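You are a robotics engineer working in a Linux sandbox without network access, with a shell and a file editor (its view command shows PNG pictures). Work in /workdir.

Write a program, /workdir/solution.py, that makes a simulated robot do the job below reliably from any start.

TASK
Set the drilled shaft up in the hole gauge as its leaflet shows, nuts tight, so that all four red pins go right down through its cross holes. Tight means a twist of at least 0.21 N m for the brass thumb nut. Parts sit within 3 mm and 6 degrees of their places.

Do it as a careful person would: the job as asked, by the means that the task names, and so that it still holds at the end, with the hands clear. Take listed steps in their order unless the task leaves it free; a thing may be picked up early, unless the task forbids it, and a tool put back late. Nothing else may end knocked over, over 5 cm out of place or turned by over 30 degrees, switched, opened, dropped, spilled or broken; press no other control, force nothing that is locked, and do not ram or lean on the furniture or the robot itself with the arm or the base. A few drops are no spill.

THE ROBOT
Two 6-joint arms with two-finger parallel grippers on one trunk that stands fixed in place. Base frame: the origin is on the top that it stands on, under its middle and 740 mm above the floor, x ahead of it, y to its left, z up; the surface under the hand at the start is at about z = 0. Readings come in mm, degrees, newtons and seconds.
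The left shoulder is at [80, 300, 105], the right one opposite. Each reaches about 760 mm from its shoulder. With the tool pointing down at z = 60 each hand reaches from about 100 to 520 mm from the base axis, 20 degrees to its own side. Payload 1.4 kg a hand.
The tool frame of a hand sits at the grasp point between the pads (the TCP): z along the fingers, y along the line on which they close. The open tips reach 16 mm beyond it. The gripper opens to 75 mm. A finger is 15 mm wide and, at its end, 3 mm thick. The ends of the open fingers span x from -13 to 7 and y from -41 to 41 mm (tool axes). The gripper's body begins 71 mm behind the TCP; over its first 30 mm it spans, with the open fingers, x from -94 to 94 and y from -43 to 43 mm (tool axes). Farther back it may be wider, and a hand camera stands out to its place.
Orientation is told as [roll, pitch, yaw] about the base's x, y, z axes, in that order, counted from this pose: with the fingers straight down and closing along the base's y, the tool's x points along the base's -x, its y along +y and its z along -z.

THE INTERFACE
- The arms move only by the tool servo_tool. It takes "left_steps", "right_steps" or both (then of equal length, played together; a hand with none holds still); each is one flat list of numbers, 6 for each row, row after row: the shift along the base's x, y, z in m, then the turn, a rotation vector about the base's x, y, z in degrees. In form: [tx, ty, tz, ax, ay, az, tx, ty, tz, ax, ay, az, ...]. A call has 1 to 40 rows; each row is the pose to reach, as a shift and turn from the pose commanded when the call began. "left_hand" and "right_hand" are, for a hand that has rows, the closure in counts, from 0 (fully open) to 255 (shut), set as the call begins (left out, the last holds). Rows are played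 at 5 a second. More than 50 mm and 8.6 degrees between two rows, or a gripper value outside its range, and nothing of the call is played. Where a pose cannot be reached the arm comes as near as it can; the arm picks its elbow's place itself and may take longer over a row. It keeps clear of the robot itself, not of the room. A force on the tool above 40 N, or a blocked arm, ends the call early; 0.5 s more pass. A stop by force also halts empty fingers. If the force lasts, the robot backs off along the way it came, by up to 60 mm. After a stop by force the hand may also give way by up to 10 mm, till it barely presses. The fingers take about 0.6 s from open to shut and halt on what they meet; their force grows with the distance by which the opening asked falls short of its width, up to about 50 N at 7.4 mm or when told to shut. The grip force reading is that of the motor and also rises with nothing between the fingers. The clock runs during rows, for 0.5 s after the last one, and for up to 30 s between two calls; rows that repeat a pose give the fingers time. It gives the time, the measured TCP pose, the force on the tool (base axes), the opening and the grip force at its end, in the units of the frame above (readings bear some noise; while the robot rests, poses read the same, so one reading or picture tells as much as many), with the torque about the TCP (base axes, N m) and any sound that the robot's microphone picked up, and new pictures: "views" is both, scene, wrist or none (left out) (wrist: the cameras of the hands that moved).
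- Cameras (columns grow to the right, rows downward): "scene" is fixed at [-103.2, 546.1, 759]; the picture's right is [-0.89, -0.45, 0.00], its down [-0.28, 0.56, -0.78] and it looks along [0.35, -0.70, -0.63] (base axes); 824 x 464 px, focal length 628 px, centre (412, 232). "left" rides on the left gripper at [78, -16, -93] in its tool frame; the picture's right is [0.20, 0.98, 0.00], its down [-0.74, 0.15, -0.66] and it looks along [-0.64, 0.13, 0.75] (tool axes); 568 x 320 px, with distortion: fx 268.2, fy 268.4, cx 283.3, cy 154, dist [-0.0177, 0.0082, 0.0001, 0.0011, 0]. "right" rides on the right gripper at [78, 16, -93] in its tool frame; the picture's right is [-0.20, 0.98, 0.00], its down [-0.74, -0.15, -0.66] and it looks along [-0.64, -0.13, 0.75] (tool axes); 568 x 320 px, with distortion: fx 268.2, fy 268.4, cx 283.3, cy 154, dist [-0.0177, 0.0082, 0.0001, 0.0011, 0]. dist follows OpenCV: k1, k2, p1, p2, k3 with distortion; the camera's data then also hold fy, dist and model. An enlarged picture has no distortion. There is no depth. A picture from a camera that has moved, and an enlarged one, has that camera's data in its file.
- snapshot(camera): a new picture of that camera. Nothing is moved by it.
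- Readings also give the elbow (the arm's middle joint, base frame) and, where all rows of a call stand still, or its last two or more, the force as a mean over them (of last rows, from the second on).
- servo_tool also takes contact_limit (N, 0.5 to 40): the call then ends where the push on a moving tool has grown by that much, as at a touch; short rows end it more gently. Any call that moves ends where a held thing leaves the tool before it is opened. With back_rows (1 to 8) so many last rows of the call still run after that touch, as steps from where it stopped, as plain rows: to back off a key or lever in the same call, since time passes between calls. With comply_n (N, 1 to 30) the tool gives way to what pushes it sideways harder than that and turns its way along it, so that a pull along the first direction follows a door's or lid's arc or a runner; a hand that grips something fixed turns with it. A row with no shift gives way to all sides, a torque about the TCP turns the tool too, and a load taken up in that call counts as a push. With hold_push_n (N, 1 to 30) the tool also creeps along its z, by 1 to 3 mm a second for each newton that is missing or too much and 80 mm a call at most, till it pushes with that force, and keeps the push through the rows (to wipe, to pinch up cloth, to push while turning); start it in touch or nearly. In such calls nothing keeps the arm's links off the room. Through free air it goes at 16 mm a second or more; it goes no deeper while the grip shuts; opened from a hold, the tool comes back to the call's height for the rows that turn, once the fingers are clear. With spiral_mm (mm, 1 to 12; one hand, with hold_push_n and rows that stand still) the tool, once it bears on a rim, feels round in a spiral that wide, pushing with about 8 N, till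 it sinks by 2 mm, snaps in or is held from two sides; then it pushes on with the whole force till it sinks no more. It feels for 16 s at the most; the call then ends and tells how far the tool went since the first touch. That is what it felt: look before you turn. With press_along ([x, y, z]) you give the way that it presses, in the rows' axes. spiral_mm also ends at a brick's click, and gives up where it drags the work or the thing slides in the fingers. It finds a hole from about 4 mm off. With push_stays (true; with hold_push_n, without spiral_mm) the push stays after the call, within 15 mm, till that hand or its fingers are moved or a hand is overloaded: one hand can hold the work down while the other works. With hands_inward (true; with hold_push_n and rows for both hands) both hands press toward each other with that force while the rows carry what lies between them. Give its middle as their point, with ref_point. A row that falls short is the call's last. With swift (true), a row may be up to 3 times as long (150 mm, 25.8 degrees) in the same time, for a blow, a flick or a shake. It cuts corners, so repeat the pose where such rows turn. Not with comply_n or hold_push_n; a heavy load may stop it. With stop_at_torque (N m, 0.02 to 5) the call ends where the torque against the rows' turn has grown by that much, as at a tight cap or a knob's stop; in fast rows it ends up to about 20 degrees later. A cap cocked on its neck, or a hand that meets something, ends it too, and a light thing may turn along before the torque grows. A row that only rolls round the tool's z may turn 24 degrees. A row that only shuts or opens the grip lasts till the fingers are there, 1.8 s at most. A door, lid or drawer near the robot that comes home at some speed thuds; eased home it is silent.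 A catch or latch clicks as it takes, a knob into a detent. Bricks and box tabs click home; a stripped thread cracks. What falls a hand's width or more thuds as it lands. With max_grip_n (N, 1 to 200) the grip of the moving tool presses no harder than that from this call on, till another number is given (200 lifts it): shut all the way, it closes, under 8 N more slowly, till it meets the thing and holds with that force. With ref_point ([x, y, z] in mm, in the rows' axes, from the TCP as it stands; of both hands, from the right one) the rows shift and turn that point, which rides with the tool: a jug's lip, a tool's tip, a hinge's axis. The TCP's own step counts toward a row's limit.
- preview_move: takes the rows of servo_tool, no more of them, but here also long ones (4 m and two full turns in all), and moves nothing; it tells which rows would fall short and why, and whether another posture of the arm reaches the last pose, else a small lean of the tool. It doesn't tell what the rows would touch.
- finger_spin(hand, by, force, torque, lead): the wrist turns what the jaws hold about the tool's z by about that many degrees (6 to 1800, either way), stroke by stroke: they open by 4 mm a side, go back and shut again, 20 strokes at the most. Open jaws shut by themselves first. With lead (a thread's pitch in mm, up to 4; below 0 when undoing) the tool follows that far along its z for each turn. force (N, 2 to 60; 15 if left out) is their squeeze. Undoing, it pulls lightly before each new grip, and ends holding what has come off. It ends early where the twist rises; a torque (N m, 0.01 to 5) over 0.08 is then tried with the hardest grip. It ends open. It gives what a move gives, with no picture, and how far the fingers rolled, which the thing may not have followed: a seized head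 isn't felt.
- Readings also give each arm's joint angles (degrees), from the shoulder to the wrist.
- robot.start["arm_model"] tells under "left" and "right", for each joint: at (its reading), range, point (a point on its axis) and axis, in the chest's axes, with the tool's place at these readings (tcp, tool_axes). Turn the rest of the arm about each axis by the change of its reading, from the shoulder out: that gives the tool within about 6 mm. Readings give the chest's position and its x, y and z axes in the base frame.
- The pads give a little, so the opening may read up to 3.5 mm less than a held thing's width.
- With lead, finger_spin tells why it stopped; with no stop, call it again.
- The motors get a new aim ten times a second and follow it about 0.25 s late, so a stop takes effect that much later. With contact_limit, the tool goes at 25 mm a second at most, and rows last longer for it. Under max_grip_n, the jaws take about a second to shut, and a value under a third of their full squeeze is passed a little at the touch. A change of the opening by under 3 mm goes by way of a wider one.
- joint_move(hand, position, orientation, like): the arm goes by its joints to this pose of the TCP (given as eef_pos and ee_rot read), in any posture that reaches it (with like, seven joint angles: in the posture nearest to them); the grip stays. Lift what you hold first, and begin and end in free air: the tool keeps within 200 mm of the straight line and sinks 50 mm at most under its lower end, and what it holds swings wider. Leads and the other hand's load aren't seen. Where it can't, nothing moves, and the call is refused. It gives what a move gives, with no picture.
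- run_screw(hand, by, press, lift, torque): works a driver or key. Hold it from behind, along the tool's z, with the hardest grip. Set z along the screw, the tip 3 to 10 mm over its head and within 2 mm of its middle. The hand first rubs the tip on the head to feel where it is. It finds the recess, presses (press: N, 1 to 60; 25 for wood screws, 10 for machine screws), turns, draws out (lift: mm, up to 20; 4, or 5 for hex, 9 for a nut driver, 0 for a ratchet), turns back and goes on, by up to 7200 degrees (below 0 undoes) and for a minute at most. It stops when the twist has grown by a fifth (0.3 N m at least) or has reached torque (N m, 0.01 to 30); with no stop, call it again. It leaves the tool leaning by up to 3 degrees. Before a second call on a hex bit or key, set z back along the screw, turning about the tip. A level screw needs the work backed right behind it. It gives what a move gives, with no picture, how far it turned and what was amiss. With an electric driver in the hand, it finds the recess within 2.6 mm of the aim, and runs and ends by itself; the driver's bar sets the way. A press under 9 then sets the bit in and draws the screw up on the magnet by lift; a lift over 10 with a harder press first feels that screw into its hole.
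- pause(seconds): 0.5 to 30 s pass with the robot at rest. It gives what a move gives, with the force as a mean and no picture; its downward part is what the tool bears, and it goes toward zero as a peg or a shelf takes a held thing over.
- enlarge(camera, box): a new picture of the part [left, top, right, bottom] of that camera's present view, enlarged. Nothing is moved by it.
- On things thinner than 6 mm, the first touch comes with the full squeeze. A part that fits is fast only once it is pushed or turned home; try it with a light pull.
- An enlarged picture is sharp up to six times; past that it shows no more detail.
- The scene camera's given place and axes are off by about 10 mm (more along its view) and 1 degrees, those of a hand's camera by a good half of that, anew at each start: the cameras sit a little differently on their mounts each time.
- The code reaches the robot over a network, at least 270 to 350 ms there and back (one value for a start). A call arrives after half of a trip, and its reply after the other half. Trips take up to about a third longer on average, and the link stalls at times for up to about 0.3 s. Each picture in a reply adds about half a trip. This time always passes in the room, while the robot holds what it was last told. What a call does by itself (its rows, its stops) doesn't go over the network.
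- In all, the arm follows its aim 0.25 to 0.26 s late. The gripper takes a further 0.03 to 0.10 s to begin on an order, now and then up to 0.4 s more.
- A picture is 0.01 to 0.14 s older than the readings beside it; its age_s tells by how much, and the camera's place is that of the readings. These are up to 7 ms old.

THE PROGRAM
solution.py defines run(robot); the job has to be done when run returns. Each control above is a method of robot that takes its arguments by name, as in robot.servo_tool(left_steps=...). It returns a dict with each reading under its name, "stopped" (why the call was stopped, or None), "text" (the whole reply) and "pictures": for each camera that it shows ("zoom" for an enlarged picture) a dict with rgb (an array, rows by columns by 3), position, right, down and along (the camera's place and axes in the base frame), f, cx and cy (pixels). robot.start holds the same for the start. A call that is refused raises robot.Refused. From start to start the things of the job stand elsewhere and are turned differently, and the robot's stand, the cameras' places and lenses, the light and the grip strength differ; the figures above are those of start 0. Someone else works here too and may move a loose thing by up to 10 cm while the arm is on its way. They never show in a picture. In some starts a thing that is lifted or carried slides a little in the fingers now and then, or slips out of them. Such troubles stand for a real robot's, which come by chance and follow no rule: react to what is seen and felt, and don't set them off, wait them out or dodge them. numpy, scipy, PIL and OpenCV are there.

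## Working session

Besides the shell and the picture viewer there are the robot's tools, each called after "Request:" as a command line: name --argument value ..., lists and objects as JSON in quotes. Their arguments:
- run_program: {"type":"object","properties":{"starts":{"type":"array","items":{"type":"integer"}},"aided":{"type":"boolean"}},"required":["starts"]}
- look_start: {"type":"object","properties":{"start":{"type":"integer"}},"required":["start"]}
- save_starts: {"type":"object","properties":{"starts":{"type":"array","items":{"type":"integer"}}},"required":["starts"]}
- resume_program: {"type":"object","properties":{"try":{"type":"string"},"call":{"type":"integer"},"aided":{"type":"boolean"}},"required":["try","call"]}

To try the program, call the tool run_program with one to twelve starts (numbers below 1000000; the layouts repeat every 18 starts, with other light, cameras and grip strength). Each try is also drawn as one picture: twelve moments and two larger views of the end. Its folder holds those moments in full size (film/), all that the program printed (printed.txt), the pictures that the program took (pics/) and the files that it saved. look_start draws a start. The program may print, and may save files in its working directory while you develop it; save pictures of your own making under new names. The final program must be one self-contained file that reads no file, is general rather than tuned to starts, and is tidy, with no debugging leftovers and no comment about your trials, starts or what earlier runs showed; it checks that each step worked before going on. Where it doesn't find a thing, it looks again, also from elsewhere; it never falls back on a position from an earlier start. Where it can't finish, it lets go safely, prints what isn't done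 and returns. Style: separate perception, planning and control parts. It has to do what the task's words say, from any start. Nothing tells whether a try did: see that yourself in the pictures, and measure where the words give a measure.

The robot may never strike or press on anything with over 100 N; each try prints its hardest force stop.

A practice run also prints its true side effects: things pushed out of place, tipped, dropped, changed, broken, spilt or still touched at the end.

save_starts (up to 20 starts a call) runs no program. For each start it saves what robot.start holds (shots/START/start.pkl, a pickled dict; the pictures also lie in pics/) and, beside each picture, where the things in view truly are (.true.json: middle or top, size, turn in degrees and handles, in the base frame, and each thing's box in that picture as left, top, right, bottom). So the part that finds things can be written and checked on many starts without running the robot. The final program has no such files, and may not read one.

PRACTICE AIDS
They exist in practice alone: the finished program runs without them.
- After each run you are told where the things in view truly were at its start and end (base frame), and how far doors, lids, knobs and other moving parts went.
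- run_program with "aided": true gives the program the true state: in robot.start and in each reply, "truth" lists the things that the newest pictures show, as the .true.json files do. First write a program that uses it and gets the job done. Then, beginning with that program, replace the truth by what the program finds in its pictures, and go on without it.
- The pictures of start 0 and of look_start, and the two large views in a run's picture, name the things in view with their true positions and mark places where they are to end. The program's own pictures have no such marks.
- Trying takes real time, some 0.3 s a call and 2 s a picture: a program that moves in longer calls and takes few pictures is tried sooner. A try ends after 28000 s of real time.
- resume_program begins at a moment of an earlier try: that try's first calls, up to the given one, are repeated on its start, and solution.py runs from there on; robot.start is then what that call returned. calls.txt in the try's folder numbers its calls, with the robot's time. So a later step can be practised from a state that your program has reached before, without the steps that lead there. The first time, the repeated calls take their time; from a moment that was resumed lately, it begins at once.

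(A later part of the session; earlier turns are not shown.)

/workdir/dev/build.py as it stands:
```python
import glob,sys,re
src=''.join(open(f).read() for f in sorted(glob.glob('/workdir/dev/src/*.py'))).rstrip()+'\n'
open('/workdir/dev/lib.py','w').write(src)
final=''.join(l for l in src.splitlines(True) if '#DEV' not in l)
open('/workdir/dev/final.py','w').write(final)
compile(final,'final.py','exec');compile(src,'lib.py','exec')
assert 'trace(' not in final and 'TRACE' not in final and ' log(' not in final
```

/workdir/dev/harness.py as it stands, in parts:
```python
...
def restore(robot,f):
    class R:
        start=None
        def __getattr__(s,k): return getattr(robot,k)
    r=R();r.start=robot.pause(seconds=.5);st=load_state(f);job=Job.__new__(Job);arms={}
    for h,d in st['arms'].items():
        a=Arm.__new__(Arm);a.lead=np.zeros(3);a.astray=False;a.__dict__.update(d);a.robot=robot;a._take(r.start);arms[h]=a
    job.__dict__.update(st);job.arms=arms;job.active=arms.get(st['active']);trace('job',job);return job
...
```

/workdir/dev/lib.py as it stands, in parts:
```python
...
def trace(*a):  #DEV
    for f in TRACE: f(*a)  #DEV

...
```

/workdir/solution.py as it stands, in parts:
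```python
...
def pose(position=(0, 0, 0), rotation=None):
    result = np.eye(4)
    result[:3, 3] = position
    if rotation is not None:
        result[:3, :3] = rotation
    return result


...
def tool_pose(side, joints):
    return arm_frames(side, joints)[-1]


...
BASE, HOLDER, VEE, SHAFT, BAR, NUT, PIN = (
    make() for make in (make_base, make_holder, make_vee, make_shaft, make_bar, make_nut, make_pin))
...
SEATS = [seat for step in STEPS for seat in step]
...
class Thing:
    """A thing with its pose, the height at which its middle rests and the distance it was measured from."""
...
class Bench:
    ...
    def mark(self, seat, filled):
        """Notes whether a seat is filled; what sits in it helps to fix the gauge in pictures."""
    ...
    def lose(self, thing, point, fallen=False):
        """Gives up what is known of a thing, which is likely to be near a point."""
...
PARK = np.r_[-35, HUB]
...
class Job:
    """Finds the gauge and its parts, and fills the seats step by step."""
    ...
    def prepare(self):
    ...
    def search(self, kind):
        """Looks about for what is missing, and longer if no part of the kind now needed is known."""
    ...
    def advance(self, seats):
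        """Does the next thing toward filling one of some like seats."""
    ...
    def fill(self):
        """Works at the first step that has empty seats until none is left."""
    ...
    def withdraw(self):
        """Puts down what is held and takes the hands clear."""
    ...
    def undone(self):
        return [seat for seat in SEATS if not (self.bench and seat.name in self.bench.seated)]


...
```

```bash
cd /workdir/dev; ls ../runs | grep 169; ls drops.txt stop.txt 2>&1; cat dbg.py | head -20; cat > exp169.py <<'E'
import harness,glob
from harness import *
def first(robot):
    job=Job(robot);trace('job',job);job.prepare();job.search(VEE);trace('plan',job)
def later(robot):
    f=sorted(glob.glob('/workdir/runs/045_start169/state_*.pkl'))[0]
    job=restore(robot,f);job.active=job.errand=None;b=job.bench
    for a in job.arms.values(): a.command=tool_pose(a.side,PARK);a.lead=np.zeros(3)
    b.loose=[t for t in b.loose if t.kind is HOLDER]
    for s in SEATS:
        if s.name not in('pin 1','pin 3'): b.mark(s,True)
    b.lose(Thing(PIN,pose()),np.array([175.,190,10]))
    n=[int(open('/workdir/dev/most.txt').read())];advance=job.advance
    def counted(seats):
        n[0]-=1
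        if n[0]<0: raise RuntimeError('dev stop')
        return advance(seats)
    job.advance=counted
    job.fill();job.withdraw();print('undone',len(job.undone()))
def run(robot): harness.run(robot,first if robot.start['clock']<1 else later)
E
echo 6 > most.txt; python3 build.py; printf "import sys\nsys.path.insert(0,'/workdir/dev')\nfrom exp169 import run\n" > ../solution.py; cd ..; python3 -c "import solution"
```

```text
043_start169
044_start169
ls: cannot access 'drops.txt': No such file or directory
ls: cannot access 'stop.txt': No such file or directory
from lib import *
import pickle,json,glob
np.set_printoptions(precision=2,suppress=True,linewidth=180)
def draw(pic,items,scale=2,covers=()):
    im=cv2.resize(pic.rgb.astype(np.uint8),None,fx=scale,fy=scale,interpolation=cv2.INTER_CUBIC)
    for it in items:
        sh,T=it[:2]; col=it[2] if len(it)>2 else (255,0,255)
        eye=inverse(T)[:3,3];e=sh.edges_from(eye);P=carry(T,e[:,:3]);f=~sh.hides(eye,e[:,:3],-.3)&(P[:,2]>10)
        for c,cp,m in covers:
            b=inverse(cp);f&=~c.hides(b[:3,3],carry(b,P),m)
        for u in (pic.project(P[f])+.5)*scale-.5:
            cv2.circle(im,(int(u[0]*16),int(u[1]*16)),12,col,-1,cv2.LINE_AA,4)
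    return im
def show(ims,cols=2,name='a'):
    h=max(i.shape[0] for i in ims);w=max(i.shape[1] for i in ims)
    W=np.zeros((h*((len(ims)+cols-1)//cols),w*cols,3),np.uint8)
    for k,i in enumerate(ims): W[k//cols*h:k//cols*h+i.shape[0],k%cols*w:k%cols*w+i.shape[1]]=i
    cv2.imwrite(f'/workdir/pics/{name}.png',W[...,::-1])
def readpose(d,h): return pose(d[h+'_eef_pos'],Rotation.from_euler('xyz',d[h+'_ee_rot'],degrees=True).as_matrix()@DOWN)
def readq(d,h): return np.array(d[h+'_joint angles'])[[0,1,3,4,5,6]]
```

Request:
run_program --starts '[169]' --aided true

```text
start 169: the program ran to its end; ended at 202 s after 64 calls; force stops 0; side effects: none; picture: runs/045_start169/film.png
truly, at the start (base frame, mm): vee block middle [149.0, -5.0, 15.0], turned 3.0 degrees; vee block middle [342.0, -423.0, 15.0], turned -33.0 degrees; drilled shaft middle [439.0, 120.0, 21.0], turned -85.0 degrees; gauge bar middle [427.0, -182.0, 6.0], turned 102.0 degrees; check pin middle [183.0, 211.0, 30.0], turned 90.0 degrees; check pin middle [237.0, 181.0, 30.0], turned 82.0 degrees; check pin middle [178.0, 126.0, 30.0], turned 159.0 degrees; check pin middle [351.0, 143.0, 7.0], turned 31.0 degrees; brass thumb nut middle [300.0, -261.0, 8.0], turned 61.0 degrees; brass thumb nut middle [236.0, -337.0, 8.0], turned 77.0 degrees; long pillar middle [381.0, 256.0, 52.0], turned 90.0 degrees; roller shaft middle [382.0, 368.0, 75.0], turned 90.0 degrees; toothed pulley middle [321.0, 368.0, 15.0], turned 90.0 degrees; kitting board middle [291.0, 312.0, 17.0], turned -90.0 degrees; feed roller middle [261.0, 312.0, 19.0], turned 90.0 degrees; short sleeve middle [261.0, 368.0, 23.0], turned 90.0 degrees
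truly, at the end (base frame, mm): vee block middle [149.0, -5.0, 15.0], turned 3.0 degrees; vee block middle [342.0, -423.0, 15.0], turned -33.0 degrees; drilled shaft middle [439.0, 120.0, 21.0], turned -85.0 degrees; gauge bar middle [427.0, -182.0, 6.0], turned 102.0 degrees; check pin middle [183.0, 211.0, 30.0], turned 90.0 degrees; check pin middle [178.0, 126.0, 30.0], turned 159.0 degrees; check pin middle [351.0, 143.0, 7.0], turned 31.0 degrees; brass thumb nut middle [300.0, -261.0, 8.0], turned 61.0 degrees; brass thumb nut middle [236.0, -337.0, 8.0], turned 77.0 degrees; feed unit base middle [261.0, 510.0, 63.0], turned -90.0 degrees; roller shaft middle [382.0, 368.0, 75.0], turned 90.0 degrees; short sleeve middle [261.0, 368.0, 23.0], turned 90.0 degrees; toothed pulley middle [321.0, 368.0, 15.0], turned 90.0 degrees; bronze bush middle [201.0, 368.0, 17.0], turned 90.0 degrees; top plate middle [381.0, 510.0, 5.0], turned -90.0 degrees; hole gauge base middle [286.0, -60.0, 39.0], turned -90.0 degrees
seated 0 clock 200.4
```

Request:
resume_program --try "044_start169" --call 493 --aided true

```text
start 169: the program ran to its end; ended at 1647 s after 65 calls; force stops 0; side effects: none; picture: runs/046_start169/film.png
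truly, at the start (base frame, mm): vee block middle [149.0, -5.0, 15.0], turned 3.0 degrees; vee block middle [342.0, -423.0, 15.0], turned -33.0 degrees; drilled shaft middle [439.0, 120.0, 21.0], turned -85.0 degrees; gauge bar middle [427.0, -182.0, 6.0], turned 102.0 degrees; check pin middle [183.0, 211.0, 30.0], turned 90.0 degrees; check pin middle [237.0, 181.0, 30.0], turned 82.0 degrees; check pin middle [178.0, 126.0, 30.0], turned 159.0 degrees; check pin middle [351.0, 143.0, 7.0], turned 31.0 degrees; brass thumb nut middle [300.0, -261.0, 8.0], turned 61.0 degrees; brass thumb nut middle [236.0, -337.0, 8.0], turned 77.0 degrees; long pillar middle [381.0, 256.0, 52.0], turned 90.0 degrees; roller shaft middle [382.0, 368.0, 75.0], turned 90.0 degrees; toothed pulley middle [321.0, 368.0, 15.0], turned 90.0 degrees; kitting board middle [291.0, 312.0, 17.0], turned -90.0 degrees; feed roller middle [261.0, 312.0, 19.0], turned 90.0 degrees; short sleeve middle [261.0, 368.0, 23.0], turned 90.0 degrees
truly, at the end (base frame, mm): vee block middle [286.0, -121.0, 33.0], turned 90.0 degrees; vee block middle [286.0, 1.0, 33.0], turned 90.0 degrees; gauge bar middle [286.0, -60.0, 59.0], turned 90.0 degrees; check pin middle [170.0, 224.0, 7.0], turned -132.0 degrees; check pin middle [286.0, -21.0, 60.0], turned 98.0 degrees; check pin middle [180.0, 125.0, 30.0], turned 159.0 degrees; check pin middle [286.0, -47.0, 60.0], turned 88.0 degrees; brass thumb nut middle [286.0, 41.0, 73.0], turned 94.0 degrees; brass thumb nut middle [286.0, -161.0, 73.0], turned 154.0 degrees; bronze bush middle [201.0, 256.0, 17.0], turned 89.0 degrees; pin holder middle [214.0, 162.0, 18.0], turned -99.0 degrees; feed roller middle [201.0, 312.0, 19.0], turned 90.0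 degrees; feed roller middle [261.0, 312.0, 19.0], turned 90.0 degrees; feed unit base middle [261.0, 510.0, 63.0], turned -90.0 degrees; short sleeve middle [261.0, 368.0, 23.0], turned 90.0 degrees; roller shaft middle [382.0, 368.0, 75.0], turned 90.0 degrees
EXC RuntimeError('dev stop')
seated 8 clock 1645.9
```

```bash
cd /workdir/runs; d=$(ls -d */ | tail -1); echo $d; cat $d/log.txt | cut -c1-260 | head -90
```

```text
046_start169/
1416     confirm pin holder s0.90 v0.48 [211.7, 161.4, 1.7] 265.4 
1416     cand pin s0.94 v1.00 [177.9, 124.3, 36.0] 0.93 #1
1416     cand pin s0.42 v0.37 [195.5, 132.6, 7.0] 0.88 #2
1416 search left [130.0, 89.9, 10.0] {'pin': 1} #3
1421     confirm pin holder s0.98 v0.84 [212.5, 161.0, 2.2] 250.0 
1421     confirm pin s0.91 v0.99 [179.3, 124.9, 34.8] 211.2 
1421 search left [189.5, 121.9, 7.0] {'pin': 1} #4
1425     cand pin s0.21 v1.00 [153.1, 222.2, 34.9] 0.91 #5
1425     cand pin s0.69 v1.00 [149.9, 239.8, 7.6] 0.86 #6
1425     cand pin s0.28 v0.61 [192.8, 311.8, 7.0] 0.83 #7
1425     cand pin s0.14 v1.00 [241.9, 292.4, 35.1] 0.81 #8
1425     cand pin s0.17 v1.00 [247.9, 321.3, 7.0] 0.73 #9
1425     cand pin s0.26 v1.00 [264.7, 306.2, 7.3] 0.5 #10
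1425 search left [149.5, 236.9, 7.0] {'pin': 1} #11
1431     cand pin s0.33 v1.00 [165.7, 236.2, 35.0] 0.91 #12
1431     cand pin s0.96 v0.80 [166.1, 226.2, 8.2] 0.86 #13
1431     cand pin s0.19 v1.00 [253.1, 317.9, 7.0] 0.49 #14
1431     cand pin s0.16 v1.00 [248.4, 298.1, 34.9] 0.45 #15
1431 search left [192.0, 286.9, 45.0] {} #16
1431 nopickle Can't get local object 'later.<locals>.counted'
1431 MOVE call 17 real 46 pin 1 right c288 from [166. 226.   8.] tilt -30>-30 open 21>34 w14 relay [150. -50.   7.]
1455     confirm pin s0.99 v0.17 [165.4, 224.4, 6.2] 166.1 #17
1469     confirm pin holder s0.99 v0.88 [211.8, 161.1, 2.7] 257.7 
1469     confirm pin s0.88 v0.34 [177.9, 122.7, 35.0] 254.0 
1469     cand pin s0.44 v1.00 [157.9, 231.2, 35.0] 0.92 #18
1469     cand pin s0.93 v1.00 [164.5, 226.1, 8.9] 0.87 #19
1469     cand pin s0.22 v1.00 [191.4, 309.4, 6.8] 0.72 #20
1469     cand pin s0.16 v1.00 [193.0, 295.1, 35.0] 0.7 #21
1469 search left [170.0, 229.9, 10.0] {} #22
1469 nopickle Can't get local object 'later.<locals>.counted'
1469 MOVE call 26 real 95 pin 1 right c329 from [165. 226.   9.] tilt -33>-30 open 21>34 w14 relay [150. -50.   7.]
1493     confirm pin s1.00 v0.14 [164.2, 224.0, 6.2] 166.1 #23
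1507     confirm pin holder s0.99 v0.88 [211.9, 160.8, 2.6] 258.9 
1507     confirm pin s0.89 v0.34 [178.1, 122.6, 35.1] 256.0 
1507     cand pin s0.31 v1.00 [159.1, 230.4, 35.0] 0.92 #24
1507     cand pin s0.92 v1.00 [164.6, 225.9, 9.0] 0.87 #25
1507     cand pin s0.22 v1.00 [190.8, 312.7, 7.0] 0.73 #26
1507     cand pin s0.16 v1.00 [193.1, 295.2, 35.0] 0.72 #27
1507 search left [170.0, 229.9, 10.0] {} #28
1507 nopickle Can't get local object 'later.<locals>.counted'
1507 MOVE call 35 real 146 pin 1 right c371 from [165. 226.   9.] tilt -30>-30 open 21>34 w14 relay [150. -50.   7.]
1530     confirm pin s1.00 v0.15 [165.6, 224.6, 6.2] 163.8 #29
1544     confirm pin holder s0.95 v0.87 [211.8, 160.9, 2.4] 254.8 
1544     confirm pin s0.90 v0.79 [177.9, 122.7, 34.7] 248.7 
1544     cand pin s0.37 v1.00 [159.9, 227.2, 34.7] 0.92 #30
1544     cand pin s0.91 v1.00 [164.5, 226.2, 8.6] 0.87 #31
1544     cand pin s0.15 v1.00 [192.8, 293.3, 35.1] 0.73 #32
1544     cand pin s0.20 v1.00 [184.0, 306.5, 7.1] 0.72 #33
1544 search left [170.0, 209.9, 10.0] {} #34
1544 nopickle Can't get local object 'later.<locals>.counted'
1544 MOVE call 44 real 187 pin 1 right c451 from [165. 226.   9.] tilt -30>-30 open 21>34 w14 relay [150. -50.   7.]
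1567     confirm pin s1.00 v0.16 [165.1, 224.5, 6.2] 166.1 #35
1581     confirm pin holder s0.98 v0.90 [211.7, 161.0, 2.6] 257.9 
1581     confirm pin s0.87 v0.36 [178.0, 122.6, 35.1] 254.7 
1581     cand pin s0.36 v1.00 [158.0, 231.3, 35.1] 0.92 #36
1581     cand pin s0.93 v1.00 [164.4, 226.0, 9.1] 0.87 #37
1581     cand pin s0.22 v1.00 [190.7, 312.7, 6.9] 0.7 #38
1581     cand pin s0.17 v1.00 [192.9, 295.2, 35.1] 0.68 #39
1581 search left [170.0, 229.9, 10.0] {} #40
1581 nopickle Can't get local object 'later.<locals>.counted'
1581 MOVE call 53 real 231 pin 1 right c478 from [164. 226.   9.] tilt -33>-30 open 21>34 w14 relay [150. -50.   7.]
1605     confirm pin s1.00 v0.14 [164.0, 223.8, 6.2] 164.2 #41
1618     confirm pin holder s0.98 v0.87 [211.8, 160.8, 2.4] 255.5 
1618     confirm pin s0.92 v0.78 [177.8, 122.8, 34.9] 249.7 
1618     cand pin s0.43 v1.00 [160.3, 227.1, 34.8] 0.92 #42
1618     cand pin s0.90 v1.00 [164.6, 226.1, 8.8] 0.86 #43
1618     cand pin s0.14 v1.00 [193.2, 293.3, 35.2] 0.74 #44
1618     cand pin s0.18 v1.00 [190.8, 304.8, 6.9] 0.72 #45
1618 search left [170.0, 209.9, 10.0] {} #46
1618 nopickle Can't get local object 'later.<locals>.counted'
1618 MOVE call 62 real 283 pin 1 right c537 from [165. 226.   9.] tilt -33>-30 open 21>34 w14 relay [150. -50.   7.]
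1646     confirm pin s1.00 v0.14 [164.3, 224.2, 6.2] 164.1 #47
1646 EXC Traceback (most recent call last):
  File "/workdir/dev/harness.py", line 83, in run
    try: (body or lib.run)(Calls(robot,log))
         ~~~~~~~~~~~~~~~~~^^^^^^^^^^^^^^^^^^
  File "/workdir/dev/exp169.py", line 19, in later
    job.fill();job.withdraw();print('undone',len(job.undone()))
    ~~~~~~~~^^
  File "/workdir/dev/lib.py", line 2543, in fill
    self.recover() if troubled else self.advance(seats)
                                    ~~~~~~~~~~~~^^^^^^^
  File "/workdir/dev/exp169.py", line 16, in counted
    if n[0]<0: raise RuntimeError('dev stop')
               ^^^^^^^^^^^^^^^^^^^^^^^^^^^^^^
RuntimeError: dev stop

1646 END real 308 cpu 60
```

```bash
cd /workdir; cp dev/final_044.py solution.py; cmp solution.py runs/044_start171/solution.py && echo "identical to the file that ran in batch 044"; grep -nE "^(import|from) " solution.py; grep -cE "trace\(|#DEV|harness|open\(|truth" solution.py; cd /tmp && python3 -c "
import importlib.util as u
s=u.spec_from_file_location('s','/workdir/solution.py');m=u.module_from_spec(s);s.loader.exec_module(m);print(callable(m.run))"; cd /workdir; for d in runs/044_start*; do echo "== $d"; cat $d/printed.txt; done
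```

```text
identical to the file that ran in batch 044
5:import copy
6:import functools
7:import itertools
8:import re
9:from collections import Counter, namedtuple
11:import cv2
12:import numpy as np
13:from scipy.optimize import least_squares
14:from scipy.spatial import ConvexHull
15:from scipy.spatial.transform import Rotation
0
True
== runs/044_start159
The shaft is set up, with all four pins down.
== runs/044_start169
Trying again: the right arm fell short of a pose
Trying again: the left arm fell short of a pose
Trying again: the left arm fell short of a pose
Stopping: too many tries at the pin 1
Not done: pin 1, pin 3
== runs/044_start171
The shaft is set up, with all four pins down.
== runs/044_start172
Trying again: the bar does not go into its seat
The shaft is set up, with all four pins down.
== runs/044_start173
The shaft is set up, with all four pins down.
== runs/044_start174
Trying again: the left arm fell short of a pose
Trying again: a move was refused: row 8 steps farther than a row can; nothing moved
The shaft is set up, with all four pins down.
== runs/044_start175
The shaft is set up, with all four pins down.
== runs/044_start176
The shaft is set up, with all four pins down.
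== runs/044_start177
The shaft is set up, with all four pins down.
== runs/044_start178
Trying again: the thumb nut is not seen between the fingers
Trying again: the pin 2 does not go into its seat
The shaft is set up, with all four pins down.
== runs/044_start179
Trying again: the right arm fell short of a pose
Trying again: the right arm was stopped in row 14 (right hand): the held thing left the tool; the commanded pose is now the measured one
Trying again: the right arm was stopped in row 9 (right hand): the held thing left the tool; the commanded pose is now the measured one
Trying again: the right arm was stopped in row 7 (right hand): the held thing left the tool; the commanded pose is now the measured one
The shaft is set up, with all four pins down.
== runs/044_start180
The shaft is set up, with all four pins down.
```

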